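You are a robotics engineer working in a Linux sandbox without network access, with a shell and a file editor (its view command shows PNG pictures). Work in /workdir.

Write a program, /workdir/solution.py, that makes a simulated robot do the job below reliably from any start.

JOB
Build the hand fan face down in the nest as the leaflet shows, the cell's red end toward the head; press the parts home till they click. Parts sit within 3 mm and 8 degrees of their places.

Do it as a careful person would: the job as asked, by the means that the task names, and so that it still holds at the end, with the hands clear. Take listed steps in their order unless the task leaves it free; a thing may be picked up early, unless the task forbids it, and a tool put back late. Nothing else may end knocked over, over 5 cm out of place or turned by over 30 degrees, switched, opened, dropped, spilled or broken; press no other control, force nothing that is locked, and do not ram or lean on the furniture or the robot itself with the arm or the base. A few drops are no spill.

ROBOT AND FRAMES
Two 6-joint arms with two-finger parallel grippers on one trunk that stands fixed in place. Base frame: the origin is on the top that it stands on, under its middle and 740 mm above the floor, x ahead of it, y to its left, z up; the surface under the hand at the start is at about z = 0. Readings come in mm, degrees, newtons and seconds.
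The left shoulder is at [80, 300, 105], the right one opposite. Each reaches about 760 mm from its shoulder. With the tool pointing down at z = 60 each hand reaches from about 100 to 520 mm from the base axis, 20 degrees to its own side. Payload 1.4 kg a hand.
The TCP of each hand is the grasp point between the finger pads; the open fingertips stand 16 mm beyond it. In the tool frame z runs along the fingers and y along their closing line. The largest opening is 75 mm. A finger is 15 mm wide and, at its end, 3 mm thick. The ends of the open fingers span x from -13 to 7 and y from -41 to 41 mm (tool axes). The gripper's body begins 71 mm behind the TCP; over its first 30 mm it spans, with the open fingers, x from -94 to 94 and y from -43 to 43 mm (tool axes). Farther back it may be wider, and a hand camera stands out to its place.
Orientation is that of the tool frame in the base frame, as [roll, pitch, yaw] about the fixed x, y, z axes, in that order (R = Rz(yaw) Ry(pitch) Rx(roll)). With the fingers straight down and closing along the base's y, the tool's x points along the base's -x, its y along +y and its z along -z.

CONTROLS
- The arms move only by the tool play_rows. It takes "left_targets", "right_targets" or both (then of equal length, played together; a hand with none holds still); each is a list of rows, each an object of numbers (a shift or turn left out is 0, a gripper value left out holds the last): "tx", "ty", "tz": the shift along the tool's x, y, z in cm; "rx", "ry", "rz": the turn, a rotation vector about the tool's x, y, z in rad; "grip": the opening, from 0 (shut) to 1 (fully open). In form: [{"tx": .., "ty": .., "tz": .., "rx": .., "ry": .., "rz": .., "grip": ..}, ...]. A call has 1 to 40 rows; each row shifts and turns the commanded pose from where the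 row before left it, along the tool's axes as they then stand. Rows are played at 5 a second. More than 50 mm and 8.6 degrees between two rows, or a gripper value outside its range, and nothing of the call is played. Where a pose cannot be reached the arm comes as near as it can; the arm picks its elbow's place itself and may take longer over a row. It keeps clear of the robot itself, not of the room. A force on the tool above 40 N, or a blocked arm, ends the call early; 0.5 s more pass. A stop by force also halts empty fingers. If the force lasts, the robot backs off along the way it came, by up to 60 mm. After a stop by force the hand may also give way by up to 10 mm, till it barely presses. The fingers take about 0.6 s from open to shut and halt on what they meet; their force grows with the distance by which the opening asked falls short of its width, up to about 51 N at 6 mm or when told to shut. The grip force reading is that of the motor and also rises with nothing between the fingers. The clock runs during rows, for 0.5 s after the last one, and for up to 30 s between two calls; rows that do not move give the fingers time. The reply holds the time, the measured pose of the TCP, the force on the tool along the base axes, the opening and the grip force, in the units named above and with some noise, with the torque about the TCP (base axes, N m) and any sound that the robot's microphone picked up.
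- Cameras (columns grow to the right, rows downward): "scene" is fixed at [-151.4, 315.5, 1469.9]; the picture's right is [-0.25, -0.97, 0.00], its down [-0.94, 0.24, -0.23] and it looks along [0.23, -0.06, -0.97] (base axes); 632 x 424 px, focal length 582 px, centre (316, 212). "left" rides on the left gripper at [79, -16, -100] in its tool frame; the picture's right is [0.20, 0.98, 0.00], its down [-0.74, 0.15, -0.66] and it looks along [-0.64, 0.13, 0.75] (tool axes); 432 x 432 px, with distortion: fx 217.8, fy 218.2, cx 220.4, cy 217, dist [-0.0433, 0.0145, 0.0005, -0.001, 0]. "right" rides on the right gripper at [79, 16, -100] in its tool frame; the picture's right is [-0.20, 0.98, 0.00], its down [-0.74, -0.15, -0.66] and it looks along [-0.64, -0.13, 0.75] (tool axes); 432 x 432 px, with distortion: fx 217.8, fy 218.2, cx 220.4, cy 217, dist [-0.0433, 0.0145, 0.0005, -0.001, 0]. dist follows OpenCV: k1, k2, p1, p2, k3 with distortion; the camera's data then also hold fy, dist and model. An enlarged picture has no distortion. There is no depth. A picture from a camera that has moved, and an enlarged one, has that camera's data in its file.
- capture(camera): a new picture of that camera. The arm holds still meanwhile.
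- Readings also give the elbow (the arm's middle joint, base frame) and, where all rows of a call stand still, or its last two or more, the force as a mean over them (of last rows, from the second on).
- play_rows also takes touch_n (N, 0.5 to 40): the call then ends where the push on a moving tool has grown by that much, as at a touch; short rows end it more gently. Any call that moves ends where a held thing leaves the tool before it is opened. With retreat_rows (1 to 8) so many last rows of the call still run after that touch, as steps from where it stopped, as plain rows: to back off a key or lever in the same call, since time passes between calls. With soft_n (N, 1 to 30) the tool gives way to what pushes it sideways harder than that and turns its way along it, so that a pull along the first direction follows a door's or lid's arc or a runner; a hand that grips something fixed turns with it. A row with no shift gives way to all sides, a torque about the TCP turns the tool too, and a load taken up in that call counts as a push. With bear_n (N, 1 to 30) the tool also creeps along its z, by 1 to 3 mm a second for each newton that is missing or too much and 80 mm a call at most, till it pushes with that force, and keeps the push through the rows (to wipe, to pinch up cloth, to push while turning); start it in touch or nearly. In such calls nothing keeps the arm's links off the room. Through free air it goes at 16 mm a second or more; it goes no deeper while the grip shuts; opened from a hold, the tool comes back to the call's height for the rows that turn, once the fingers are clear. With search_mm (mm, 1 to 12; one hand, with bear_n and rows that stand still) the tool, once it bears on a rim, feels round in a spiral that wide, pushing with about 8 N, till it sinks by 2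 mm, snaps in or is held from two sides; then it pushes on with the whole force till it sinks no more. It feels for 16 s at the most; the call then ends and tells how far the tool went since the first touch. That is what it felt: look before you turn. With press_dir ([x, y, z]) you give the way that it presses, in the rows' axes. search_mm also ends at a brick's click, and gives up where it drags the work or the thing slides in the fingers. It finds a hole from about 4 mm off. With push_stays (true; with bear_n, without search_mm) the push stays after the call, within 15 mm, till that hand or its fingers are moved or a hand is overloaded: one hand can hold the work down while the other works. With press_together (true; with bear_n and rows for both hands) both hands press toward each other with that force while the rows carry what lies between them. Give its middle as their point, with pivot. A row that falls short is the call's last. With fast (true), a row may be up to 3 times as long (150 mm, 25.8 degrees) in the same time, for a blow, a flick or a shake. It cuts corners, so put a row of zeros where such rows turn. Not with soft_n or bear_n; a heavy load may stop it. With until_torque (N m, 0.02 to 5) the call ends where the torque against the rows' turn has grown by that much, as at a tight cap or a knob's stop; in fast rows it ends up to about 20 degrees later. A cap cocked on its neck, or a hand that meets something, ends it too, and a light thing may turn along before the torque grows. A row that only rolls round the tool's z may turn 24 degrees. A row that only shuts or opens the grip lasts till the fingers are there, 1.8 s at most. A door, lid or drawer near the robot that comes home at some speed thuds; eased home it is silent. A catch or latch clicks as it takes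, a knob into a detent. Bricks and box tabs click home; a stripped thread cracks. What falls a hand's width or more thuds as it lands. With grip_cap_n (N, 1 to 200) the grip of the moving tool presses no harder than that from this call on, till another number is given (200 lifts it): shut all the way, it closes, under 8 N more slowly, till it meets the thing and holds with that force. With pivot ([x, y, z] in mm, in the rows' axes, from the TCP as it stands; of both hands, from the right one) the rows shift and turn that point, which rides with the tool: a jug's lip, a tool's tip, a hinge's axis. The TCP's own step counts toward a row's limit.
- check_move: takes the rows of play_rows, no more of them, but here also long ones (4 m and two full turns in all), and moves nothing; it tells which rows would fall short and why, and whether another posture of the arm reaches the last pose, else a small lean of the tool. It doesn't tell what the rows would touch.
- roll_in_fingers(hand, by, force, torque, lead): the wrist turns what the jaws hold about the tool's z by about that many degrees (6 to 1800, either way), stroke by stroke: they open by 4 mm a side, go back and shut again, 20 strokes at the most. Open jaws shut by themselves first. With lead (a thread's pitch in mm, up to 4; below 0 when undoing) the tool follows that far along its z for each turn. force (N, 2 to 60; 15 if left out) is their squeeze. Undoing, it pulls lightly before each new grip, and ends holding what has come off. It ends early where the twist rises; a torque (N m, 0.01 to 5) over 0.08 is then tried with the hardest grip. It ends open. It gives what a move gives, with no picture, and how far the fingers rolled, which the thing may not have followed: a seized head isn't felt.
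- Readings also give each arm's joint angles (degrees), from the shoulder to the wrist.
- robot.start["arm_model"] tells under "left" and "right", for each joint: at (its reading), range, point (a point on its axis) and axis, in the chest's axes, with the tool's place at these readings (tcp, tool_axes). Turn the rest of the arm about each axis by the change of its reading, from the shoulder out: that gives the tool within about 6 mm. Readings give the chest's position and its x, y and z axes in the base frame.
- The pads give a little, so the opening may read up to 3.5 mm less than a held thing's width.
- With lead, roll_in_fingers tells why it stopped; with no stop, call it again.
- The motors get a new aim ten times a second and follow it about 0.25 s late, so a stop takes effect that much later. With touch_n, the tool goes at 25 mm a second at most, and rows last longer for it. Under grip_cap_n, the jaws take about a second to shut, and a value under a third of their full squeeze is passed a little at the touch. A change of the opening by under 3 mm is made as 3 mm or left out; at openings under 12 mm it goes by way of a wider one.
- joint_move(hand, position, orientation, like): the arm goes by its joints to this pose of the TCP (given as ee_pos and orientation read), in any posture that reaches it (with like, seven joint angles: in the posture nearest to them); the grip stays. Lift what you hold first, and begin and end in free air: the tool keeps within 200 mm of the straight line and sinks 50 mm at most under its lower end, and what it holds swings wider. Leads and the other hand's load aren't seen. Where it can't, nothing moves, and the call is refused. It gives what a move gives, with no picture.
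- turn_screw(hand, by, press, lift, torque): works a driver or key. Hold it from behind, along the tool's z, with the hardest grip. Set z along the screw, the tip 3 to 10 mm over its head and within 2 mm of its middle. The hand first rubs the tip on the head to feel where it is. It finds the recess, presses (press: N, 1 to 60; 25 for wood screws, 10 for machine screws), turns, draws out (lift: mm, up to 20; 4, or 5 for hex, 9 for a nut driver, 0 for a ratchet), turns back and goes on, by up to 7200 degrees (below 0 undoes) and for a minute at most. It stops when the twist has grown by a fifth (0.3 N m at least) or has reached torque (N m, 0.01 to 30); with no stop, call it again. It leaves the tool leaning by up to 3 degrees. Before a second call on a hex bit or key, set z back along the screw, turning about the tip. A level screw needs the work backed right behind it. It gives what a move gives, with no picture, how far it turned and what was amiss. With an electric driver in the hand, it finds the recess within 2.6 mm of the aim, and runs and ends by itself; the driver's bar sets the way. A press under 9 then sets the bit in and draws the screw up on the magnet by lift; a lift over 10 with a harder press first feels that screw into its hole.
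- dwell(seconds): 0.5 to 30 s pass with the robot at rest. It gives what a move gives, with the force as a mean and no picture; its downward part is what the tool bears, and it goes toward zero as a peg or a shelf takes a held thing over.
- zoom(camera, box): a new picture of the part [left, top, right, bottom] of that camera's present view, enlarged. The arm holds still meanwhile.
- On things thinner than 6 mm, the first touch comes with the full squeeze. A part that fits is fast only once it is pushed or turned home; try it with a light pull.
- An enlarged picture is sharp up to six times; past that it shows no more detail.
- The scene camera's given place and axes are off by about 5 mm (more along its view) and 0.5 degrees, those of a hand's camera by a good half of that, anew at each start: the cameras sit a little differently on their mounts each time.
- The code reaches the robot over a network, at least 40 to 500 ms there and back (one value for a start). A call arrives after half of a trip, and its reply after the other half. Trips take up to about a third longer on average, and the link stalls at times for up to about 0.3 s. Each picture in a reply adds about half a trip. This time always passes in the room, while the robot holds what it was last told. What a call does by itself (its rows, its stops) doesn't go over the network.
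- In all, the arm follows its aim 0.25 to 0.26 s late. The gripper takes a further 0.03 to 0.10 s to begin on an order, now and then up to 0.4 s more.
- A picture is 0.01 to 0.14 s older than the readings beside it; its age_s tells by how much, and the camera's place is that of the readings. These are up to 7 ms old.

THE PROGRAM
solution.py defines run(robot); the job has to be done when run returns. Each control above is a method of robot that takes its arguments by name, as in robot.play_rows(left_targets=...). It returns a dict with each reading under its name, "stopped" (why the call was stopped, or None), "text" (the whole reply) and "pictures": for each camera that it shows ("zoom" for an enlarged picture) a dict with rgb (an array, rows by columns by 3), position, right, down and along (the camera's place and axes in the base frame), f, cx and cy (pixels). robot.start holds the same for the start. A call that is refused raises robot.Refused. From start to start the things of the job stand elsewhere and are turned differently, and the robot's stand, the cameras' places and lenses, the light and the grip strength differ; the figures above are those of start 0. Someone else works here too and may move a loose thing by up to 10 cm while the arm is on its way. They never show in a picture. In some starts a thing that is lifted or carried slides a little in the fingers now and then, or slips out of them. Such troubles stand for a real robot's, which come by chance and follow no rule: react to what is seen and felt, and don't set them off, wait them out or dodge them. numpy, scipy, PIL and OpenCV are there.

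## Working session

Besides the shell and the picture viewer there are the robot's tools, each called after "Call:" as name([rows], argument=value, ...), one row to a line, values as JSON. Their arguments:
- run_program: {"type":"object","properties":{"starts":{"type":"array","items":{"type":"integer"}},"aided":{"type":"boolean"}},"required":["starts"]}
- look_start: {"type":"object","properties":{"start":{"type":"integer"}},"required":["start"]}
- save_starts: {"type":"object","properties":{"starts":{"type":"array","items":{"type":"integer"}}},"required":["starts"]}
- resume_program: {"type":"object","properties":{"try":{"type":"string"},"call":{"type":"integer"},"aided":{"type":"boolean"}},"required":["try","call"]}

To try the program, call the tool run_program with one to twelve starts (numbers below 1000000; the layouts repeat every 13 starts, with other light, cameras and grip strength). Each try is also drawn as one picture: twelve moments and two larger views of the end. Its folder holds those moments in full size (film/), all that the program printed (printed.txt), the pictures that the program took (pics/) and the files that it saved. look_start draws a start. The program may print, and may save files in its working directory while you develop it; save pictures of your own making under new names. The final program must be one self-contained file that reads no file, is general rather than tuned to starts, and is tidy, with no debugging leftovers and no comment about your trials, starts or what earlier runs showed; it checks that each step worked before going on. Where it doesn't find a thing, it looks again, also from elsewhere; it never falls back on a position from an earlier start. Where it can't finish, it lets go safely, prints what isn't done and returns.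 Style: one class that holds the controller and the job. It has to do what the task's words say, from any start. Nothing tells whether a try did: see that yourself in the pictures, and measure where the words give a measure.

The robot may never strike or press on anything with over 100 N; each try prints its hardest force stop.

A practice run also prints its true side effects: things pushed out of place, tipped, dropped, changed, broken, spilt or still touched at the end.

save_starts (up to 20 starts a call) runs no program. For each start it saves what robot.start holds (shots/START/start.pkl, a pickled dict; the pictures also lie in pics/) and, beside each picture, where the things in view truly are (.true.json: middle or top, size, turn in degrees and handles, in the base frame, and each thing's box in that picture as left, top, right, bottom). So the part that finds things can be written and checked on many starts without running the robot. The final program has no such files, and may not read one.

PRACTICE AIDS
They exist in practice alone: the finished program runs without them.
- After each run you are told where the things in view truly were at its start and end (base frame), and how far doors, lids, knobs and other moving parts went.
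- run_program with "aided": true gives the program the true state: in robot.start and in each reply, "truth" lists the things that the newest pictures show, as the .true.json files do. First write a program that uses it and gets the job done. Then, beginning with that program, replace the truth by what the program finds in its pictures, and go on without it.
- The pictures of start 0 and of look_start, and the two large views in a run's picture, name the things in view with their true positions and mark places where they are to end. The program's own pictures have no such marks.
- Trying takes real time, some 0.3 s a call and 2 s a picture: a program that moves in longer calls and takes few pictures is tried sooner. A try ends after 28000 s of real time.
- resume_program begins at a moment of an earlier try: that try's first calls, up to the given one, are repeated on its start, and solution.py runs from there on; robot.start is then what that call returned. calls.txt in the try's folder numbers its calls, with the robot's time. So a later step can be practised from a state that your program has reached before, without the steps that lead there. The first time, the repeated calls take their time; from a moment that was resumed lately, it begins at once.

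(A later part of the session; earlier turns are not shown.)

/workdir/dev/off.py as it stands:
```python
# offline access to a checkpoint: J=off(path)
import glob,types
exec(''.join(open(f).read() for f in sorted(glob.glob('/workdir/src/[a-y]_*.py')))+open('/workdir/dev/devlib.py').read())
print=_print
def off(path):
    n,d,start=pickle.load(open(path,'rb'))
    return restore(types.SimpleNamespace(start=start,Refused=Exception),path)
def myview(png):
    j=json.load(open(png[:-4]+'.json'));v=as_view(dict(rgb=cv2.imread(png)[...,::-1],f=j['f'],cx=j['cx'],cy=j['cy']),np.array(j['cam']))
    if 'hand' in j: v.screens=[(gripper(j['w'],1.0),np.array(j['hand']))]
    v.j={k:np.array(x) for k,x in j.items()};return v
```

```bash
cd /workdir; python3 dev/sm.py runs/062_* | sed -E 's/\[[^]]*\]//g' | sed -E 's/(<<[^>]*>> )\1+/\1+ /g' | cut -c1-1100
```

```text
## runs/062_start61  t 2052 cpu 196
ready@73: | surveyed@152: | housing@194: Dl L1 | tile@223: Dl L5 | sink@267: Dl L1* P14 | motor@334: Rl Dl L1* P14 | rotor@383: Dl L1* P14 | frame@433: Dl L1* P19 | board@479: Dl L2* P14 | cell@559: Rr Dl L6* P9 | clamp@601: Dl L-0* P14 | loop@757: Dl L3 P24 P29 P29 L3* P19 | Rl Dl L3 P24 {#838  heard: pop} <<the back shell is not in its seat>> Dl <<the fingers missed the back shell>> Dl L3 P24 {#930 stopped in row 3 (left hand): the held thing left the tool; the commanded pose is now the measured one stopped in row 3 (left hand): the held thi} <<the back shell is not in its seat>> Dl L3 P24 <<the back shell is not in its seat>> !!Stopped: DEV LIMIT
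## runs/062_start62  t 1842 cpu 173
ready@73: | surveyed@154: | housing@210: Rl Dl L1 | tile@251: Dl L6 | sink@297: Dl L2* P14 | motor@369: Rl Dl L2* P14 | rotor@418: Dl L2* P14 | frame@496: Rl Dl L1* P19 | board@541: Dl L2* P14 | cell@618: Rl Dl L5* P9 | clamp@785: Dl L1 P24 L0 <<the cell clamp is not in its seat>> Dl L5 L5 L3* P14 | loop@843: Dl L3* P24 | shell@899: Dl {#849  left hand out of reach, approached as far as the arm can: row 1 (row 1: joint 6 at its end (1 is at the shoulder); short by 4.0 mm and 2.0 degre} {#850  left hand out of reach, approached as far as the arm can: row 6 (row 6: joint 6 at its end (1 is at the shoulder); short by 6.0 mm and 1.0 degre} L2* P19 | grille@941: Dl L-0 | ring@1019: Rr Dl L2* P19 | !!The fan is built.
## runs/062_start63  t 1725 cpu 143
ready@73: | surveyed@124: | housing@165: Dl L1 | tile@203: Dl SLID L3 | sink@247: Dl L1* P14 | motor@343: Rl(0.3) Rl Dl L2* P14 | rotor@384: Dl L1* P14 | frame@432: Dl L0* P19 | board@487: Dl L1* P14 | cell@537: Dl L5* P9 | clamp@615: Rr Dl L1* P19 | loop@672: Dl(0.21) {#622  left hand out of reach, approached as far as the arm can: row 2 (row 2: the arm would meet the robot's body; short by 3.0 mm and 0.0 degrees)} L2* P19 | shell@728: Dl L2* P19 | grille@771: Dl L0 | ring@817: Dl L2* P24 | !!The fan is built.
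## runs/062_start64  t 728 cpu 66
ready@73: | surveyed@156: | housing@197: Dl L1 | tile@236: Dl L6 | sink@282: Dl L1* P14 | Rl(0.3) nosight <<the motor is no longer where it was>> <<no grasp reaches the motor>> + !!Stopped: no grasp reaches the motor. !!Not built in: motor, rotor, frame, driver board, cell, cell clamp, wire loop, back shell, grille, trim ring.
## runs/062_start65  t 1670 cpu 151
ready@73: | surveyed@162: | housing@202: Dl L1 | tile@240: Dl L4 | sink@291: Dl L1* P14 | motor@357: Rl Dl L1* P14 | rotor@409: Dl L1* P14 | frame@462: Dl L1* P24 | board@517: Dl L1* P14 | cell@570: Dl L5* P9 | clamp@633: Rl Dl L-1* P14 | loop@698: Dl(0.36) L3* P19 | shell@786: Rl Dl L0* P24 | grille@830: Dl L-0 | ring@871: Dl L2* P24 | !!The fan is built.
## runs/062_start66  t 1814 cpu 177
ready@73: | surveyed@160: | housing@205: Dr L1 | tile@246: Dr L5 | sink@297: Dr L2* P19 | motor@386: Rr Rl Dr L2* P14 | rotor@458: Rl Dr L2* P14 | frame@543: Rl Dr L1* P24 | board@588: Dr L1* P14 | cell@708: Rr Dr L5 ASKEW L5* P9 | clamp@772: Rr Dr SLID L0 ASKEW* P14 | loop@830: Dr L3* P19 | shell@887: Dr L2* P19 | grille@930: Dr L-0 | ring@982: Dr L2* P24 | !!The fan is built.
## runs/062_start67  t 1898 cpu 154
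ready@73: | surveyed@154: | housing@221: Rl Dl L1 | tile@252: Dl L5 | sink@299: Dl L0* P14 | motor@400: Rl nosight <<the motor is no longer where it was>> Rl Rl Dl L2* P14 | rotor@454: Dl L2* P14 | frame@531: Rl Dl L1* P19 | board@586: Dl L2* P14 | cell@658: Rl Dl L5* P9 | clamp@699: Dl L-0* P14 | loop@770: Dl L2 P24* P19 | shell@852: Rr Dl L3* P19 | grille@892: Dl L1 | ring@971: Rr Dl L2* P19 | !!The fan is built.
## runs/062_start68  t 1796 cpu 185
ready@73: | surveyed@162: | housing@206: Dr L1 | tile@242: Dr L6 | sink@287: Dr L0* P19 | motor@377: Rr Rr Dr L2* P14 | rotor@427: Dr L1* P19 | frame@474: Dr L1* P24 | board@527: Dr L0* P14 | cell@581: Dr L5* P9 | clamp@622: Dr L-0* P14 | loop@783: Dr L2 P24 P29 P29 L2* P19 | shell@839: Dr L1* P24 | grille@870: Dr L1 | ring@918: Dr L2* P19 | !!The fan is built.
## runs/062_start69  t 1772 cpu 138
ready@73: | surveyed@156: | housing@202: Dl(0.26) L0 | tile@239: Dl L6 | sink@286: Dl L1* P19 | motor@376: Rl Rl Dl L1* P14 | rotor@426: Dl L2* P19 | frame@481: Dl L1* P24 | board@529: Dl L1* P14 | cell@605: Rr Dl L5* P9 | clamp@669: Rr Dl L0* P14 | loop@724: Dl L3* P14 | shell@779: Dl L1* P19 | grille@827: Dl L-0 | ring@881: Dl L1* P19 | !!The fan is built.
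## runs/062_start70  t 2032 cpu 200
ready@73: | surveyed@160: | housing@215: Dl <<the fingers missed the front housing>> Dl L1 | tile@256: Dl L5 | sink@299: Dl L2* P14 | motor@387: Rl Rr Dl L1* P14 | rotor@429: Dl L2* P19 | frame@499: Rl Dl L1* P19 | board@548: Dl L1* P19 | cell@595: Dl L5* P9 | clamp@661: Rl Dl L1* P14 | loop@828: Dl L3 P24 P29 P29 L2* P19 | shell@912: Rl Dl L2* P19 | grille@948: Dl L-0 | ring@998: Dl L2* P19 | !!The fan is built.
## runs/062_start71  t 1736 cpu 137
ready@73: | surveyed@122: | housing@167: Dl L1 | tile@205: Dl L6 | sink@290: Dl(0.38) L2 ASKEW L2* P19 | motor@355: Rl(0.26) Dl L2* P14 | rotor@400: Dl L2* P14 | frame@447: Dl L1* P24 | board@497: Dl L1* P14 | cell@544: Dl SLID L5 {#534  left hand out of reach, approached as far as the arm can: row 3 (row 3: joint 4 at its end (1 is at the shoulder); short by 9.0 mm and 0.0 degre}* P9 | clamp@581: Dl L0* P19 | loop@629: Dl L2* P19 | shell@708: Rr Dl L1* P24 | grille@743: Dl L-0 | ring@792: Dl L1* P24 | !!The fan is built.
## runs/062_start72  t 1838 cpu 145
ready@73: | surveyed@170: | housing@213: Dl L1 | tile@252: Dl L5 | sink@304: Dl nosight <<the heat sink is no longer where it was>> Dl L1* P14 | motor@404: Rl Rr Dl L2* P14 | rotor@451: Dl L1* P14 | frame@528: Rl Dl L1* P24 | board@584: Dl L2* P14 | cell@637: Dl L5* P9 | clamp@708: Rr Dl L1* P14 | loop@759: Dl L2* P19 | shell@841: Rl Dl L3* P24 | grille@882: Dl L1 | ring@931: Dl L2* P19 | !!The fan is built.
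```

```bash
cd /workdir && for d in runs/062_*; do echo "## $d"; sed -n '/built cell clamp/,/built wire loop/p' $d/log.txt | grep -E "lowered|relaxed|visual|placed|push|snap|strain|start|steady" | cut -c1-130; done | grep -v strain | head -150
```

```text
## runs/062_start61
  start [ 0.6  -0.57  5.67] dipped [-0.8  -1.28  2.97]
  lowered [-0.42 -1.3   2.66] [-0.8  0.7  4.5]
  visual gap [-1.27  0.03  2.92] encoder [-1.32  0.45  2.75] yaw 0.8 0.47
  relaxed [-0.83 -1.    2.96] [1.  0.7 3.4]
  placed [-0.15  0.17  1.2   5.27 -0.01 -1.7 ] 0.48 65.71 0.42 45.03 
  steady [ 0.7   1.05 -0.46] [-1.4 -2.   7. ] [ 45.22  52.89  55.72  41.6  -49.66  14.48]
  push 24 [ 0.49  1.41 -2.33] [-0.2 -0.6 23.6]
  placed [-0.05  0.06  1.19  5.39 -0.04 -1.21] 0.5 69.51 0.45 56.64 
  steady [ 0.21  0.47 -0.45] [ 1.  -0.7  7.6] [ 45.13  52.93  55.84  41.59 -50.2   14.2 ]
  push 29 [-1.15  1.56 -4.89] [ 0.3 -1.4 27.4]
  placed [-0.05  0.82  1.21  5.25 -0.02 -1.37] 0.49 67.48 0.46 59.9 
  steady [-0.11  0.45 -0.14] [-1.1 -0.5  7.9] [ 45.25  52.77  55.8   41.85 -49.65  14.22]
  push 29 [-1.55  1.39 -4.86] [ 0.4 -1.3 27.8]
  placed [-0.05  0.97  1.21  5.56 -0.05 -1.15] 0.51 73.37 0.48 66.21 
  start [ 0.57 -0.82  5.39] dipped [ 0.01 -1.68  2.99]
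  lowered [ 0.06 -1.04  2.78] [-1.6  0.7  5. ]
  visual gap [-1.25  0.27  3.01] encoder [-0.97 -0.05  2.77] yaw 0.4 0.45
  relaxed [ 0.36 -1.26  3.17] [-0.4  0.8  0.6]
  placed [ 0.2   0.87  1.21  5.27 -0.11  0.34] 0.51 72.07 0.49 59.67 
  steady [-0.1   0.37 -0.15] [2.9 1.4 9.8] [ 45.13  52.98  55.66  41.87 -50.19  14.38]
  #752  heard: snap
  push 19 [ 1.15  0.32 -3.  ] [ 1.1 -0.4 19.6]
## runs/062_start62
  start [ 0.32 -0.31  5.81] dipped [ 0.2  -1.45  3.45]
  lowered [ 0.35 -1.66  3.15] [-0.3  1.   5.5]
  visual gap [-2.46 -0.22  2.52] encoder [-2.42 -0.47  2.62] yaw -0.3 0.37
  relaxed [ 0.66 -1.7   3.65] [0.4 0.3 0.9]
  placed [ 0.31 -0.02  1.19  5.   -0.13 -0.03] 0.51 72.89 0.47 51.85 
  steady [ 0.59  0.07 -0.18] [-2.9 -1.7  6.9] [ 45.06  53.76  53.78  43.74 -48.86  14.05]
  #838  heard: snap
  push 24 [ 1.06 -0.08 -3.54] [ 1.  -1.3 23.1]
## runs/062_start63
  start [ 0.36 -0.82  5.04] dipped [-0.06 -0.97  2.36]
  lowered [-0.06 -0.97  2.36] [-0.1  0.1  2.8]
  visual gap [-1.48 -0.14  1.82] encoder [-1.67  0.04  2.1 ] yaw -0.4 0.39
  relaxed [ 0.14 -0.84  2.76] [0.4 0.6 1.1]
  placed [ 0.18 -0.01  1.19  5.1  -0.13 -0.51] 0.49 66.75 0.47 61.45 
  steady [ 0.9   0.66 -0.17] [-2.1 -1.8  6.6] [ 45.04  55.48  51.17  45.91 -47.98  12.62]
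  #667  heard: snap
  push 19 [ 1.15  0.09 -3.75] [ 0.2  1.  18.2]
## runs/062_start64
## runs/062_start65
  start [ 1.84 -0.22  5.18] dipped [ 0.61 -1.37  3.17]
  lowered [ 0.77 -1.34  2.82] [0.  0.5 6.5]
  visual gap [-1.4  -0.04  3.18] encoder [-1.44 -0.74  2.88] yaw 0.3 0.44
  relaxed [ 0.78 -1.28  3.53] [0.1 0.6 1.6]
  placed [ 0.01 -0.23  1.18  4.87 -0.04 -0.62] 0.46 58.94 0.43 42.25 
  steady [ 0.64  1.17 -0.29] [ 0.5 -0.6  9.6] [ 51.19  51.9   66.85  20.76 -52.09  43.97]
  #692  heard: snap
  push 19 [ 0.15  1.04 -3.64] [-0.5 -0.8 14.5]
## runs/062_start66
  start [-0.82 -0.27  4.92] dipped [-0.21 -1.18  2.7 ]
  lowered [-0.21 -1.18  2.7 ] [-0.5 -0.7  2.7]
  visual gap [-1.69 -0.03  2.4 ] encoder [-1.85  0.19  2.29] yaw -0.5 0.43
  relaxed [-0.41 -1.39  2.79] [-1.   0.3  0.8]
  placed [ 0.34 -0.11  1.2   4.95 -0.16 -0.08] 0.4 41.98 0.36 31.97 
  steady [-2.13 -0.43  0.6 ] [ 1.7 -0.8  9.4] [-49.43  47.    66.19  37.48  50.22 -10.58]
  #824  heard: snap
  push 19 [-0.16  0.61 -3.16] [ 2.4  1.1 17.5]
## runs/062_start67
  start [ 0.49 -0.67  5.57] dipped [ 0.03 -0.65  2.21]
  lowered [ 0.03 -0.65  2.21] [0.1 0.6 3.5]
  visual gap [-1.54 -0.25  1.71] encoder [-1.23 -0.03  2.06] yaw -0.5 0.39
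  relaxed [ 0.03 -0.45  2.41] [ 0.6 -0.3  1.5]
  placed [ 0.29 -0.09  1.19  5.04 -0.15 -0.06] 0.49 67.1 0.43 50.69 
  push 24 [-0.43  0.03 -4.02] [ 0.9  0.2 24.3]
  placed [ 0.12 -0.1   1.19  4.92 -0.24 -1.25] 0.45 56.0 0.44 52.67 
  steady [0.27 0.21 0.18] [-0.8 -0.9  7.6] [ 46.3   47.52  62.36  38.93 -40.15  15.9 ]
  #765  heard: snap
  push 19 [ 0.59  0.39 -2.8 ] [ 0.9 -1.5 19.4]
## runs/062_start68
  start [-1.85  0.09  6.85] dipped [-0.49 -2.21  2.31]
  lowered [-0.49 -2.21  2.31] [-0.9 -1.3  5.5]
  visual gap [-1.73  0.08  2.72] encoder [-2.28  0.48  2.34] yaw -0.5 0.49
  relaxed [-0.6  -2.16  2.86] [-0.6 -0.4  3.3]
  placed [0.36 0.2  1.2  5.15 0.04 0.32] 0.51 74.34 0.39 35.04 
  steady [ 1.45 -1.36  0.73] [ 1.5 -1.   9. ] [-47.4   41.6   85.21  15.47  52.9  -44.46]
  push 24 [-0.76 -1.55 -2.15] [-1.7  2.6 23.1]
  placed [0.6  0.1  1.2  5.27 0.01 0.92] 0.48 64.12 0.44 54.66 
  steady [ 1.24 -1.11  1.04] [1.8 0.1 9.1] [-49.5   46.96  66.25  38.76  48.99 -14.06]
  push 29 [-1.26 -2.64 -4.57] [ 0.4  0.9 26.1]
  placed [ 0.51  0.1   1.2   5.03 -0.02  1.11] 0.48 65.39 0.39 32.0 
  steady [-0.56 -0.49  0.63] [-0.2 -0.1  7.8] [-49.59  47.03  66.18  39.28  49.18 -14.14]
  push 29 [-1.81 -3.03 -4.51] [ 1.   0.7 27.3]
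  placed [ 0.42  0.21  1.2   5.22 -0.    1.08] 0.49 68.03 0.44 55.35 
  start [-1.03 -0.22  5.3 ] dipped [ 0.06 -1.22  2.1 ]
  lowered [ 0.06 -1.22  2.1 ] [-0.3 -0.6  3.4]
  visual gap [-1.04  0.34  2.42] encoder [-1.15 -0.09  2.08] yaw 0.4 0.44
  relaxed [-0.44 -0.99  2.37] [0.9 1.6 2.7]
  placed [ 0.27 -0.02  1.19  4.86  0.08  0.39] 0.46 59.83 0.42 50.29 
  steady [-0.1  -0.66  0.55] [-0.1 -0.8  8.2] [-47.3   41.14  85.56  15.9   52.25 -44.26]
  #778  heard: snap
  push 19 [-0.21 -0.41 -3.74] [-0.4 -0.6 18.7]
## runs/062_start69
  start [ 0.55 -1.22  5.43] dipped [ 0.83 -0.57  2.83]
  lowered [ 0.83 -0.57  2.83] [0.2 1.1 0.2]
  visual gap [-0.55 -0.72  2.81] encoder [-0.55 -0.88  2.82] yaw 0.1 0.45
  relaxed [ 0.63 -0.08  2.74] [ 0.1  0.1 -0.1]
  placed [ 1.28  0.08  1.18  4.79 -0.28 -0.2 ] 0.45 54.8 0.46 57.69 
  steady [-0.09  1.69 -0.5 ] [ 0.4 -0.1  8.7] [ 35.63  41.39  74.45  49.98 -50.02   9.02]
  #719  heard: snap
  push 14 [ 0.96  0.23 -3.48] [ 0.9 -0.3 15.7]
## runs/062_start70
  start [ 0.43 -0.49  5.24] dipped [ 0.02 -0.63  2.55]
  lowered [ 0.02 -0.63  2.55] [ 1.3 -0.2  2.7]
  visual gap [-0.69 -0.31  2.4 ] encoder [-0.68 -0.05  2.54] yaw -0.3 0.44
  relaxed [-0.06 -0.2   2.57] [-0.1 -0.3  0.5]
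  placed [ 0.19  0.03  1.19  4.94 -0.14  0.13] 0.48 65.11 0.41 43.09 
  steady [ 0.12  1.42 -0.58] [-1.3 -1.2  8.3] [ 45.47  54.73  52.67  44.12 -48.57  13.06]
  push 24 [ 1.18  0.68 -1.8 ] [ 0.3 -0.9 23.1]
  placed [ 0.15  0.08  1.19  5.14 -0.14  0.13] 0.48 65.76 0.44 42.64 
  steady [-1.64  0.83 -0.47] [-0.8  0.2  8.7] [ 45.26  54.96  52.09  45.16 -48.64  12.81]
  push 29 [-0.86  2.39 -4.53] [ 1.8  0.4 28.4]
  placed [ 0.15  0.11  1.19  5.16 -0.19  0.4 ] 0.46 59.42 0.43 40.4 
  steady [-0.32 -0.45 -0.14] [-0.5 -0.4  6.7] [ 45.48  54.65  52.29  45.29 -47.89  12.79]
  push 29 [-0.48  1.32 -4.62] [ 0.3  0.9 26.1]
  placed [ 0.03  0.02  1.19  4.93 -0.1  -0.14] 0.47 62.86 0.44 43.3 
  start [ 0.54 -0.16  5.75] dipped [-0.35 -1.19  2.48]
  lowered [-0.35 -1.19  2.48] [-0.7  1.1  4. ]
  visual gap [-0.96  0.16  2.5 ] encoder [-1.11  0.35  2.48] yaw 0.2 0.46
  relaxed [-0.36 -0.69  2.89] [ 0.4 -0.6  1.2]
  placed [-0.29 -0.14  1.19  4.99 -0.15 -1.03] 0.45 56.45 0.43 42.08 
  steady [-0.75  0.59 -0.02] [-2.   0.8  7.4] [ 43.62  47.21  75.15  20.1  -51.76  43.1 ]
  #822  heard: snap
  push 19 [-0.4   1.01 -3.4 ] [ 0.6 -1.2 18.9]
## runs/062_start71
  start [ 0.65 -0.38  5.17] dipped [-0.21 -0.42  2.26]
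  lowered [-0.21 -0.42  2.26] [-0.7  0.6  2.7]
  visual gap [-0.63  0.16  2.41] encoder [-0.44  0.23  2.25] yaw -0.3 0.45
  relaxed [-0.44 -0.22  2.45] [-0.7  0.3  0.7]
  placed [ 0.06  0.56  1.2   4.16  0.08 -0.12] 0.44 53.61 0.44 44.06 
  steady [-0.52  0.32 -0.41] [0.9 0.5 8.3] [ 45.3   54.39  52.34  45.24 -49.19  13.64]
  #623  heard: snap
  push 19 [ 0.52  0.28 -2.82] [-0.2 -0.1 18.7]
## runs/062_start72
  start [ 0.83 -0.26  5.79] dipped [ 0.28 -0.85  2.13]
  lowered [ 0.28 -0.85  2.13] [-0.5  0.1  3.1]
  visual gap [-1.34 -0.48  2.08] encoder [-1.39 -0.35  1.83] yaw -0.1 0.4
  relaxed [ 0.37 -0.84  2.34] [-0.2  1.2  1.1]
  placed [ 0.21 -0.18  1.19  4.71 -0.22 -0.97] 0.41 46.94 0.42 38.88 
  steady [ 0.17  0.6  -0.06] [-0.1  0.8  7.7] [ 42.67  47.38  74.76  21.   -52.86  41.87]
  #754  heard: snap
  push 19 [-0.43  0.71 -3.02] [ 0.6 -0.6 17.2]
```

View /workdir/runs/062_start61/film.png

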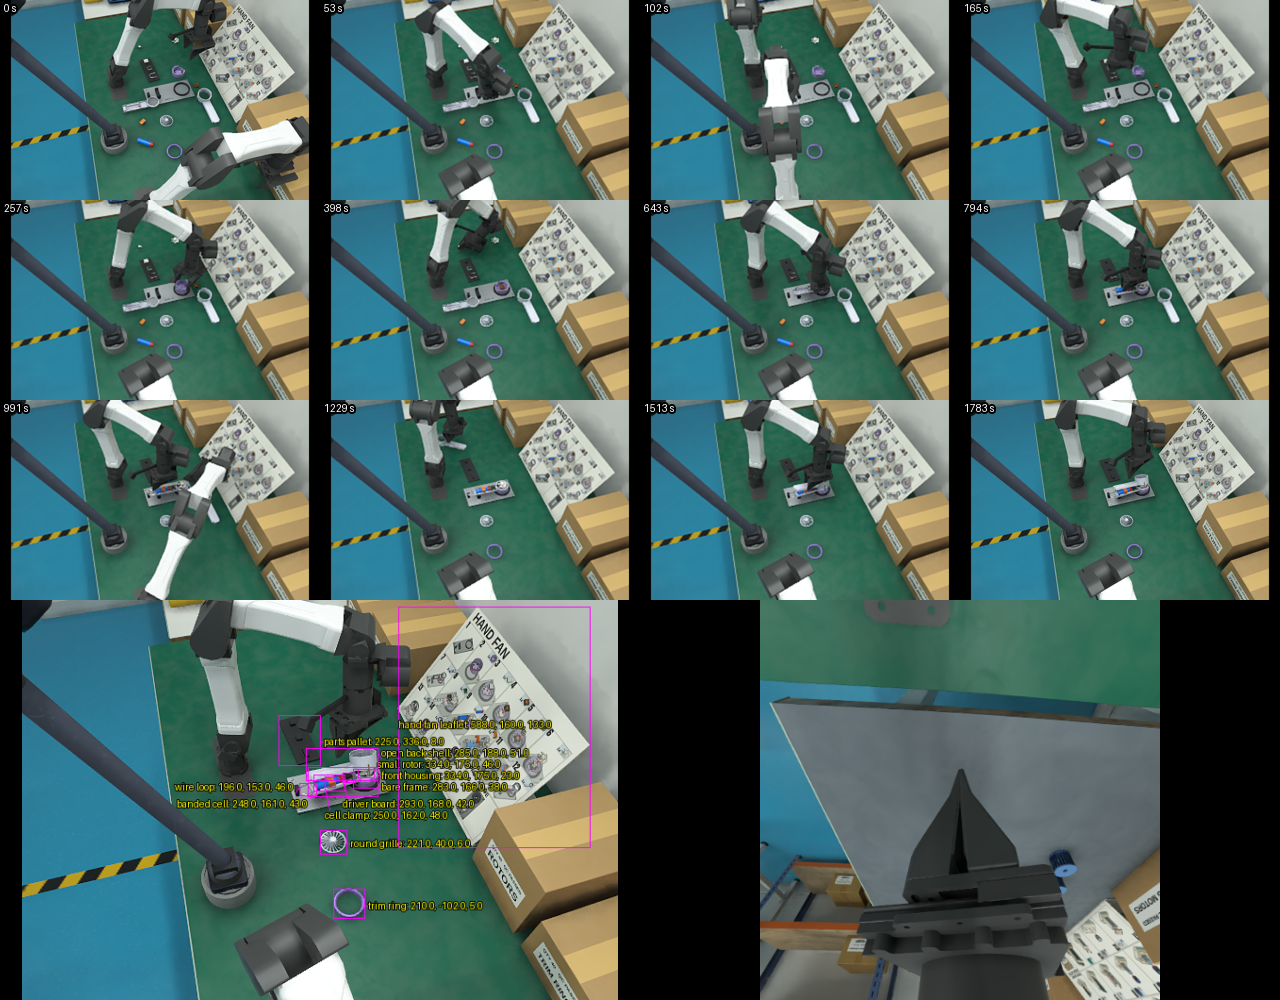

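```bash
cd /workdir && sed -n '/built wire loop/,$p' runs/062_start61/log.txt | grep -v settle | head -48 | cut -c1-220; ls runs/062_start61/ov | tail -32 | head -20 | tr '\n' ' '
```

```text
== checkpoint 757 built wire loop t 1560 cpu 153
plan back shell left relay 0.79 15
  sight [ 0.31 -1.29  0.4  -0.42  0.11 -0.32] 0.58 r 401.66 free z 0.66
  grip 31.1 33.8 off [-0.13 -0.01 -0.55] [ 0.26  0.39 -0.24]
  in hand [-0.84 -0.25  0.21 -0.46 -0.17  0.65] 0.37 138.57 0.38 163.14 
  in hand [ 0.05 -0.01  0.05 -0.01 -0.04  0.  ] 0.4 174.16 0.4 181.39 
plan back shell left direct 0.88 0
  sight [-2.93 -1.15  0.6   0.62  0.27  0.95] 0.65 r 264.72 free z 0.59
  grip 30.9 33.8 off [0.49 0.42 0.11] [ 0.21  0.24 -0.91]
  in hand [ 0.54  0.36 -0.12  0.62 -0.17  0.54] 0.54 429.79 0.51 389.57 
== checkpoint 798 over back shell t 1624 cpu 157
  in hand [-0.01 -0.04 -0.01 -0.05 -0.09 -0.64] 0.53 415.48 0.56 478.66 
  nest [ 0.73 -0.43  0.25 -0.01 -0.01  0.08] 0.74
  work [ 0.02  0.09 -0.   -0.   -0.    0.15] 0.61
  in hand [-0.01 -0.03 -0.01 -0.04 -0.01 -0.01] 0.53 413.35 0.54 430.77 
  nest [-0.66 -0.81  0.26  0.01 -0.01  0.04] 0.67
  work [-0.05 -0.06 -0.    0.   -0.    0.08] 0.51
  start [ 0.56  0.61 17.02] dipped [-0.4  -0.29 11.31]
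  in hand [ 0.03 -0.03  0.01 -0.04 -0.41 -0.05] 0.49 347.74 0.53 408.49 
  nest [-0.13 -0.84  0.31 -0.01 -0.02  0.07] 0.69
  work [-0.01 -0.01  0.01 -0.   -0.    0.11] 0.56
  start [0.39 0.3  7.66] dipped [0.17 0.07 3.7 ]
  slid [0.46 0.01 3.26]
  lowered [0.46 0.01 3.26] [-1.5  1.2  6. ]
  nest [ 0.73 -0.67 -0.18 -0.03 -0.01  0.03] 0.7
  work [ 0.04  0.02 -0.01 -0.    0.   -0.  ] 0.52
  visual gap [-0.93 -0.59  3.82] encoder [-0.03 -0.41  3.27] yaw -0.1 0.48
  strain [ 0.04  1.15  0.4  -0.72 -0.36 -0.01]
  relaxed [0.27 0.11 3.77] [ 1.2 -1.4  0.5]
  nest [ 0.33 -0.18  0.31 -0.05  0.    0.09] 0.64
  work [ 0.03  0.17  0.   -0.    0.   -0.11] 0.53
  placed [ 0.03 -0.01  0.59 -0.16 -0.01 -0.08] 0.37 256.87 0.4 282.11 
  push 24 [  4.76  -2.26 -27.22] [-1.  -1.9  7. ]
  #838  heard: pop
  nest [ 0.27 -0.16  0.3   0.01 -0.02 -0.06] 0.52
  work [ 0.03 -0.02  0.    0.    0.   -0.18] 0.15
  placed [-0.    0.03  1.5   0.52 -0.49  0.21] 0.23 -24.64 0.27 35.34 
TROUBLE the back shell is not in its seat
== checkpoint 842 trouble t 1718 cpu 164
doubt [282.18 174.3    8.  ] 50
  blob [372.18 156.21   8.  ] 43.0
  nest [ 1.13 -0.38  0.18 -0.   -0.04  0.02] 0.41
  work [-0.02 -0.04  0.01  0.   -0.   -0.08] 0.24
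  heap 252 0.54 [[0.12, 0.99, 0.03, 329.59], [-0.99, 0.12, 0.04, 176.26], [0.04, -0.04, 1.0, 46.64]]
  landed [329.32 176.66  47.89]
plan back shell left direct 0.94 0
  sight [-3.31 -4.78 -1.13 -1.12  2.51  0.05] 0.51 r 295.22 free z -1.07
  grip 23.1 33.8 off [ 0.11  0.54 -0.32] [0.78 0.05 1.11]
0577_hover_cell_clamp.jpg 0585_lowered_cell_clamp.jpg 0592_placed_cell_clamp.jpg 0616_hover_wire_loop.jpg 0619_hover_wire_loop.jpg 0624_lowered_wire_loop.jpg 0631_placed_wire_loop.jpg 0655_placed_wire_loop.jpg 0681_placed_wire_loop.jpg 0706_placed_wire_loop.jpg 0718_hover_wire_loop.jpg 0721_hover_wire_loop.jpg 0729_lowered_wire_loop.jpg 0736_placed_wire_loop.jpg 0800_hover_back_shell.jpg 0803_hover_back_shell.jpg 0810_hover_back_shell.jpg 0819_lowered_back_shell.jpg 0826_placed_back_shell.jpg 0842_placed_back_shell.jpg 
```

```bash
cd /workdir && sed -n '/built heat sink/,$p' runs/062_start64/log.txt | grep -v settle | head -30 | cut -c1-220; cat tmp/why.py; ls runs/062_start64/ runs/062_start64/my | tail -32 | tr '\n' ' '
```

```text
== checkpoint 282 built heat sink t 697 cpu 56
plan motor left relay 0.3 15
  sight failed 0.05
TROUBLE the motor is no longer where it was
== checkpoint 286 trouble t 706 cpu 57
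doubt [ 80.59 185.22   8.  ] 50
  blob [102.71 234.49   8.  ] 9.5
    motor 0.58 1.00 0.90 z-0.5
found motor [ 93.8  241.38   7.6 ] 40 2.03
TROUBLE no grasp reaches the motor
== checkpoint 292 trouble t 720 cpu 60
TROUBLE no grasp reaches the motor
== checkpoint 292 trouble t 721 cpu 61
TROUBLE no grasp reaches the motor
== checkpoint 292 trouble t 722 cpu 62
TROUBLE no grasp reaches the motor
== checkpoint 292 trouble t 723 cpu 63
TROUBLE no grasp reaches the motor
== checkpoint 292 trouble t 725 cpu 64
TROUBLE no grasp reaches the motor
== checkpoint 292 trouble t 726 cpu 65
TROUBLE no grasp reaches the motor
== checkpoint 292 trouble t 728 cpu 66
Stopped: no grasp reaches the motor.
Not built in: motor, rotor, frame, driver board, cell, cell clamp, wire loop, back shell, grille, trim ring.
exec(open('/workdir/dev/off.py').read())
def why(J,arm,T,opening):
    q=joint_angles(arm.build,T);over=J.eased(arm,raised(T,45))
    return 'j%5.1f/%5.1f self%5.1f/%5.1f body6 %6.1f tips1 %6.1f'%(room_in_joints(arm,q),room_in_joints(arm,over),room_from_self(arm,q,opening),room_from_self(arm,over,opening),J.body_room(arm,q,T,opening,6),J.finger_room(T,opening,1))+' q%s'%np.round(q)
J=off(sys.argv[1]);p=J.things[sys.argv[2]];T=J.places[p.name];J.remap(without=(p.name,))
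print(p.name,T[:3,3],heading(T),T[:3,2],[a.base for a in J.arms])
G=p.raisers+p.shifters[:14]+p.shifters[-14:] if T[2,2]<.9 else [leaning(g,l) for g in p.grasps+p.handles if not g.lean for l in (0,28)]
for arm in J.arms:
    for g in G: print(arm.side,g.lean,why(J,arm,T@g.pose,g.opening))
0197_placed_front_housing.json 0197_placed_front_housing.png 0201_sight_cooler_tile.json 0201_sight_cooler_tile.png 0213_held_cooler_tile.json 0213_held_cooler_tile.png 0216_hover_cooler_tile.json 0216_hover_cooler_tile.png 0219_hover_cooler_tile.json 0219_hover_cooler_tile.png 0229_lowered_cooler_tile.json 0229_lowered_cooler_tile.png 0236_placed_cooler_tile.json 0236_placed_cooler_tile.png 0240_sight_heat_sink.json 0240_sight_heat_sink.png 0254_held_heat_sink.json 0254_held_heat_sink.png 0257_hover_heat_sink.json 0257_hover_heat_sink.png 0260_hover_heat_sink.json 0260_hover_heat_sink.png 0267_lowered_heat_sink.json 0267_lowered_heat_sink.png 0274_placed_heat_sink.json 0274_placed_heat_sink.png 0286_sight_motor.json 0286_sight_motor.png 0290_wide.json 0290_wide.png 0292_blob.json 0292_blob.png 
```

```bash
cd /workdir && python3 tmp/mont.py tmp/m.png 2 620 runs/062_start61/ov/0819_lowered_back_shell.jpg runs/062_start61/ov/0826_placed_back_shell.jpg runs/062_start61/my/0826_placed_back_shell.png runs/062_start61/my/0842_placed_back_shell.png; grep -n -A14 "placed \[ 0.03 -0.01  0.59" runs/062_start61/log.txt | cut -c1-150; sed -n 826,843p runs/062_start61/calls.txt | cut -c1-260; grep -n "def shell" -A22 src/c_models.py; for d in runs/062_*; do sed -n '/built wire loop/,/built back shell/p' $d/log.txt | grep -E "placed|push" | head -2 | tr '\n' ' '; echo; done
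```

```text
578:  placed [ 0.03 -0.01  0.59 -0.16 -0.01 -0.08] 0.37 256.87 0.4 282.11 
579-      settle [ 0.22 -0.98 -0.22] [ 0.   -0.13  0.26  0.  ]
580-      settle [-0.93  1.66  0.13] [-0.    0.33 -0.39  0.  ]
581-      settle [ 1.07 -0.33 -0.32] [ 0.   -0.25 -0.    0.  ]
582-      settle [-0.18  0.19 -0.24] [ 0.  0. -0.  0.]
583-  push 24 [  4.76  -2.26 -27.22] [-1.  -1.9  7. ]
584-  #838  heard: pop
585-  nest [ 0.27 -0.16  0.3   0.01 -0.02 -0.06] 0.52
586-  work [ 0.03 -0.02  0.    0.    0.   -0.18] 0.15
587-  placed [-0.    0.03  1.5   0.52 -0.49  0.21] 0.23 -24.64 0.27 35.34 
588-TROUBLE the back shell is not in its seat
589-== checkpoint 842 trouble t 1718 cpu 164
590-doubt [282.18 174.3    8.  ] 50
591-  blob [372.18 156.21   8.  ] 43.0
592-  nest [ 1.13 -0.38  0.18 -0.   -0.04  0.02] 0.41
826 1296.2 s zoom
827 1299.6 s play_rows
828 1300.8 s play_rows
829 1302.0 s play_rows
830 1303.2 s play_rows
831 1304.5 s play_rows
832 1306.0 s play_rows
833 1307.3 s play_rows
834 1308.8 s play_rows
835 1310.2 s play_rows
836 1311.5 s play_rows
837 1313.1 s play_rows
838 1314.7 s play_rows
839 1317.5 s play_rows
840 1318.9 s play_rows
841 1319.9 s play_rows
842 1320.2 s zoom
843 1324.9 s play_rows
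94:def shell():
95-    drum = lathe([(28.05, 0), (29.5, 0), (29.5, 31), (28.1, 31), (27.4, 30.15), (27.4, 24.3), (24.35, 24.3),
96-                  (24.35, 22.4), (28.05, 22.4)])
97-    steps = [box(-x, x, -124.5, -27.8, *z) for x, z in ((16.9, (0, 8)), (15.37, (8, 9.7)), (13.45, (9.7, 11.65)))]
98-    return solid([drum, *steps, box(-10.45, 10.45, -130.5, -124.5, 0, 11.65),
99-                  *mirrored(box(29.5, 30.65, -1.8, 1.8, -14.2, 13.15))])
100-
101-
102-def grille():
103-    return solid([tube(24.87, 27, 1.4, 4.2), turned([(7, 3.7), (7, 12), (6.05, 13)])])
104-
105-
106-def trim_ring():
107-    return solid([lathe([(24.33, 0.2), (26, 0.2), (26, 3.6), (29.5, 3.6), (29.5, 9.75), (28.4, 11), (26.3, 11),
108-                         (24.33, 8.3)])])
109-
110-
111-TIP = 16.0
112-DOWN = pose(R=np.diag([-1.0, 1.0, -1.0]))
113-# Cross-sections of a finger: distance from its tip, back edge (tool x), inner and outer face (from the opening).
114-FINGER = np.array([(0, -6.3, 0, 2.5), (1, -7.2, 0, 3.05), (27, -28, 0.3, 7.6), (50, -49, 3, 17), (76, -94, 3, 27)])
115-
116-
  placed [ 0.03 -0.01  0.59 -0.16 -0.01 -0.08] 0.37 256.87 0.4 282.11    push 24 [  4.76  -2.26 -27.22] [-1.  -1.9  7. ] 
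  placed [-0.09 -0.18  1.43  0.71 -0.56  0.71] 0.57 724.74 0.59 723.64    push 19 [ 2.4   0.64 -1.37] [ 0.  -0.4 20.1] 
  placed [ 0.04 -0.21  1.19  0.72 -0.14  0.08] 0.56 681.49 0.57 685.51    push 19 [ 2.18  0.72 -2.82] [-0.8  0.2 18.7] 

  placed [-0.22 -0.13  1.29  0.34 -0.13 -0.02] 0.53 635.32 0.52 616.63    push 24 [ 0.59 -0.01 -3.43] [ 0.  -0.3 23.3] 
  placed [-0.15 -0.13  1.35  0.53  0.01  0.09] 0.58 744.76 0.59 741.05    push 19 [ 0.68  0.8  -2.49] [ 1.5 -0.6 19.5] 
  placed [-0.15 -0.02  1.67  0.56 -0.25 -0.18] 0.52 622.14 0.52 612.78    push 19 [ 0.62  0.97 -2.33] [ 0.7 -0.6 20.1] 
  placed [ 0.2   0.05  1.43  0.5   0.49 -0.15] 0.58 759.75 0.58 744.34    push 24 [ 0.37 -0.15 -3.51] [-0.2  0.  22.4] 
  placed [-0.13 -0.29  0.93  0.44 -0.85  0.36] 0.57 836.89 0.63 1008.08    push 19 [-1.69  0.03 -3.17] [ 1.5 -1.5 22. ] 
  placed [ 0.04 -0.21  1.27  0.91 -0.16  0.37] 0.51 558.87 0.52 569.39    push 19 [ 1.65  0.38 -2.54] [ 0.1 -0.9 20.4] 
  placed [-0.15 -0.11  1.23  0.76  0.06 -0.34] 0.57 728.85 0.58 726.02    push 24 [ 1.34  0.55 -2.65] [ 0.2  0.4 23.5] 
  placed [-0.09 -0.14  1.2   0.74 -0.17  0.71] 0.54 542.28 0.55 546.74    push 24 [ 1.31  0.04 -3.38] [-0.7 -0.3 24.2] 
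```

View /workdir/tmp/m.png

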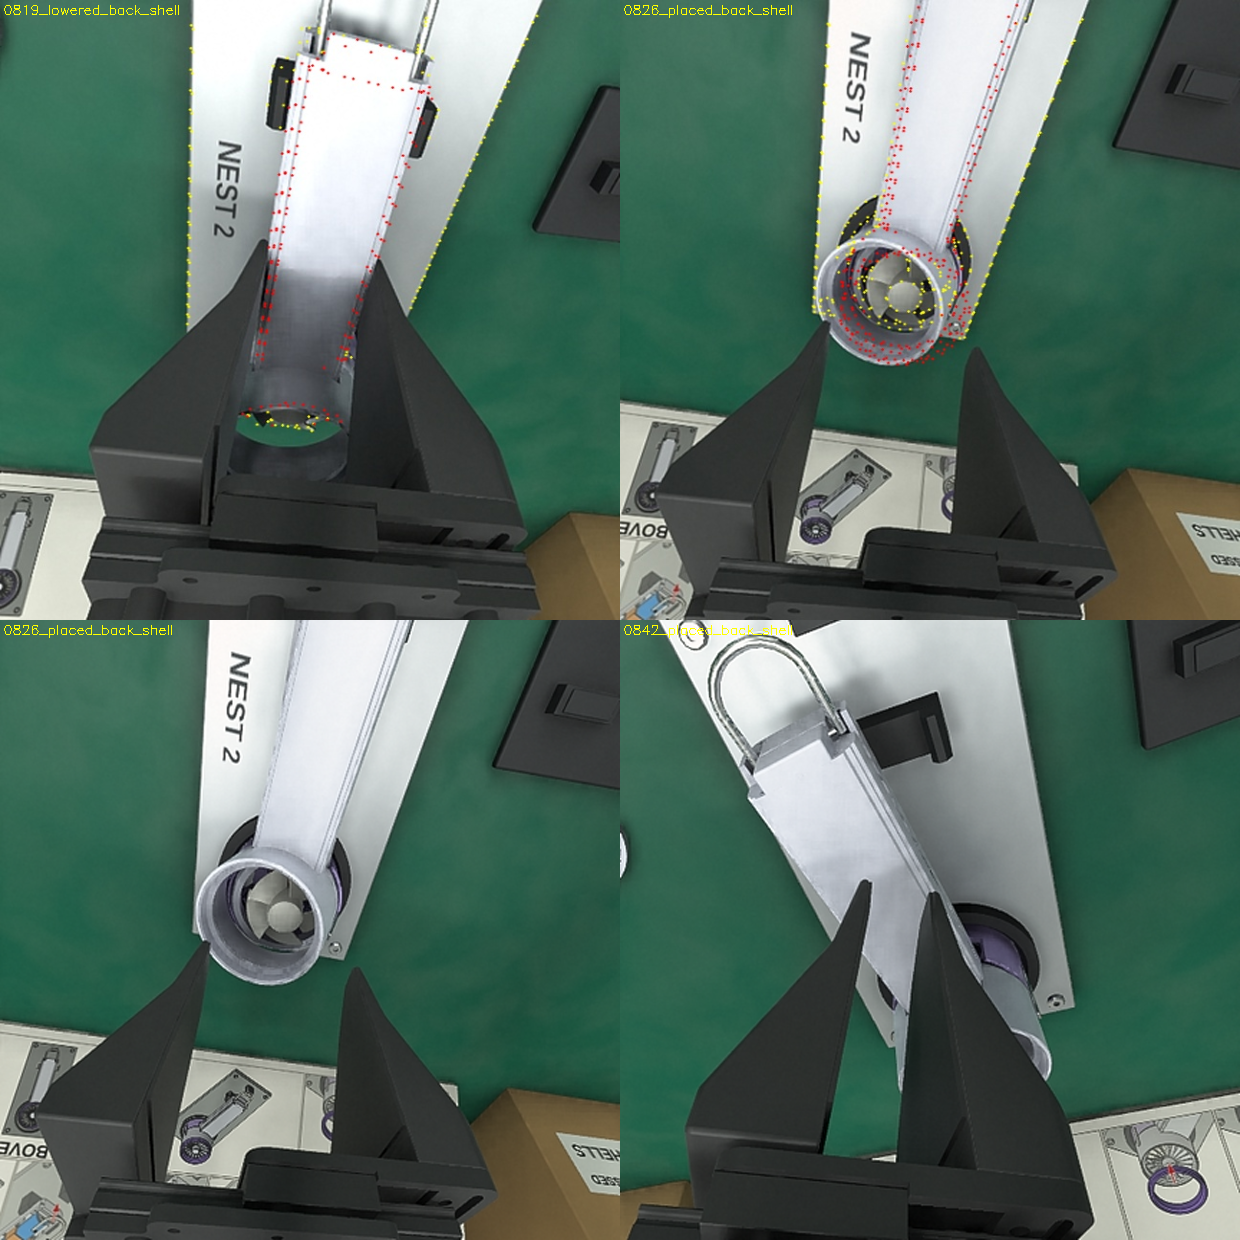

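```bash
cd /workdir && cat dev/off.py; cat src/b_vis.py | sed -n '1,298p' | grep -n "def \|\"\"\"" | head -80; sed -n '/^def search/,/^def [a-z_]*(/p' src/b_vis.py; sed -n '/^def likelier/,/^def [a-z_]*(/p' src/b_vis.py;  sed -n '/^def best_fit/,/^def [a-z_]*(/p' src/b_vis.py; ls dev
```

```text
# offline access to a checkpoint: J=off(path)
import glob,types
exec(''.join(open(f).read() for f in sorted(glob.glob('/workdir/src/[a-y]_*.py')))+open('/workdir/dev/devlib.py').read())
print=_print
def off(path):
    n,d,start=pickle.load(open(path,'rb'))
    return restore(types.SimpleNamespace(start=start,Refused=Exception),path)
def myview(png):
    j=json.load(open(png[:-4]+'.json'));v=as_view(dict(rgb=cv2.imread(png)[...,::-1],f=j['f'],cx=j['cx'],cy=j['cy']),np.array(j['cam']))
    if 'hand' in j: v.screens=[(gripper(j['w'],1.0),np.array(j['hand']))]
    v.j={k:np.array(x) for k,x in j.items()};return v
3:def solid(meshes, plain=()):
4:    """Meshes joined into one shape, with the edges that a camera can see; those of plain meshes are left out."""
20:def joined(items):
21:    """One shape made of (shape, pose) pairs."""
29:def facing(shape, eye):
33:def hides(shape, eye, points):
34:    """Which of the points lie behind the shape as seen from the eye."""
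43:def outline(shape, eye, count):
44:    """Evenly spread points on the visible edges, as edge numbers and shares of their length."""
57:def on_edges(shape, edge, share):
65:def camera_pose(picture):
70:def as_view(picture, T):
71:    """A picture without distortion, taken from the camera pose T."""
78:def project(view, points):
83:def inside(view, uv, margin=3):
87:def ground(view, uv, height=0):
88:    """Where the rays through these pixels meet a level plane."""
93:def sample(image, uv):
98:def pixels_per_mm(view, point):
102:def unscreened(view, X, screens=()):
103:    """Which points are in the picture and behind none of the (shape, pose) screens."""
111:def visible(view, shape, T, screens, count):
117:def silhouette(view, shape, T):
118:    """Mask of the pixels that the shape covers."""
127:def ignoring(view, things):
128:    """The view with the edges of these (shape, pose) pairs left out of all fits."""
137:def green(view, clearly=0.07):
142:def screened(view):
143:    """Mask of the pixels that the view's own hand covers."""
150:def red(r, g, b):
154:def pale(r, g, b):
158:def tinted(view, part, T):
159:    """Whether a part at T shows the colour that marks it."""
167:def lines(view, X, along):
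168:    """Pixels of edge points and the normals of the edges there."""
174:def match(view, uv, normal, spread, gleam):
175:    """Offset along the normal to the likeliest colour step for each edge point, and how much it counts.
177:    With a gleam (pixels) it seeks the middle of a bright line of that half width instead."""
195:def slopes(view, X, normal, centre):
196:    """How far edge points move along their normals (pixels) for a shift and a turn about the centre."""
202:def responses(view, shrink):
203:    """For eight directions, how clearly an edge of that direction passes each pixel of a smaller copy."""
215:def search(view, shape, poses, radius, cell, screens=(), keep=4):
216:    """The best fitting few of the poses, each shifted level by up to the radius."""
241:def spread_of(sigma, axes=np.eye(4)):
242:    """Covariance for deviations given in mm and degrees along and about the axes of a pose."""
247:def fit(sights, T, sigma, reach, screens=(), expected=None, count=700, bloom=0.05):
248:    """Pose that lays each (view, shape) pair's edges on its picture, from up to reach (mm) off.
252:    and as gain the length of edge that was met beyond chance."""
283:def best_fit(view, shape, guesses, *args, **more):
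284:    """The best of the fits that begin at the guesses."""
289:def likelier(usual, unusual, margin):
290:    """The usual fit, unless the unusual one explains the picture clearly better."""
295:def at_height(view, part, T, height):
296:    """The pose T moved along the line of sight till it has the given height."""
def search(view, shape, poses, radius, cell, screens=(), keep=4):
    """The best fitting few of the poses, each shifted level by up to the radius."""
    scale = pixels_per_mm(view, poses[0][:3, 3])
    shrink = max(1, round(cell * scale))
    n = int(min(radius * scale / shrink + 1, 150))
    maps = [cv2.copyMakeBorder(m, n, n, n, n, cv2.BORDER_CONSTANT, value=float(m.mean()))
            for m in responses(view, shrink)]
    found = []
    for T in poses:
        X, along = on_edges(shape, *visible(view, shape, T, screens, 350))
        if len(X) < 15:
            continue
        X = apply(T, X)
        uv, normal = lines(view, X, along @ T[:3, :3].T)
        kinds = np.round(np.arctan2(normal[:, 1], normal[:, 0]) * 8 / np.pi).astype(int) % 8
        cells = np.clip((uv + 0.5) / shrink, 0, np.array(maps[0].shape[::-1]) - 2 * n - 1).astype(int)
        score = sum(maps[k][v:v + 2 * n + 1, u:u + 2 * n + 1] for k, (u, v) in zip(kinds, cells)) / (len(X) + 10)
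        middle = X.mean(0)
        for _ in range(2):
            _, best, _, at = cv2.minMaxLoc(score)
            cv2.circle(score, at, 3, 0, -1)
            shift = ground(view, project(view, middle) + (np.array(at) - n) * shrink, middle[2]) - middle
            found.append((best, pose(shift) @ T))
    return [T for _, T in sorted(found, key=lambda f: -f[0])[:keep]]


def spread_of(sigma, axes=np.eye(4)):
def likelier(usual, unusual, margin):
    """The usual fit, unless the unusual one explains the picture clearly better."""
    better = unusual.met > max(0.4, usual.met + margin) and unusual.gain > 1.2 * max(usual.gain, 0) + 3
    return unusual if better else usual


def at_height(view, part, T, height):
def best_fit(view, shape, guesses, *args, **more):
    """The best of the fits that begin at the guesses."""
    fits = [fit([(view, shape)], T, *args, **more) for T in guesses]
    return max(fits, key=lambda f: f.gain, default=SimpleNamespace(T=None, met=0.0, gain=-np.inf))


def likelier(usual, unusual, margin):
cases.py
devlib.py
fake.py
full.py
geo.py
lib0.py
m.py
moved.py
off.py
res.sh
seg.sh
sm.py
t1.py
t2.py
t3.py
t4.py
tools.py
vis.py
```

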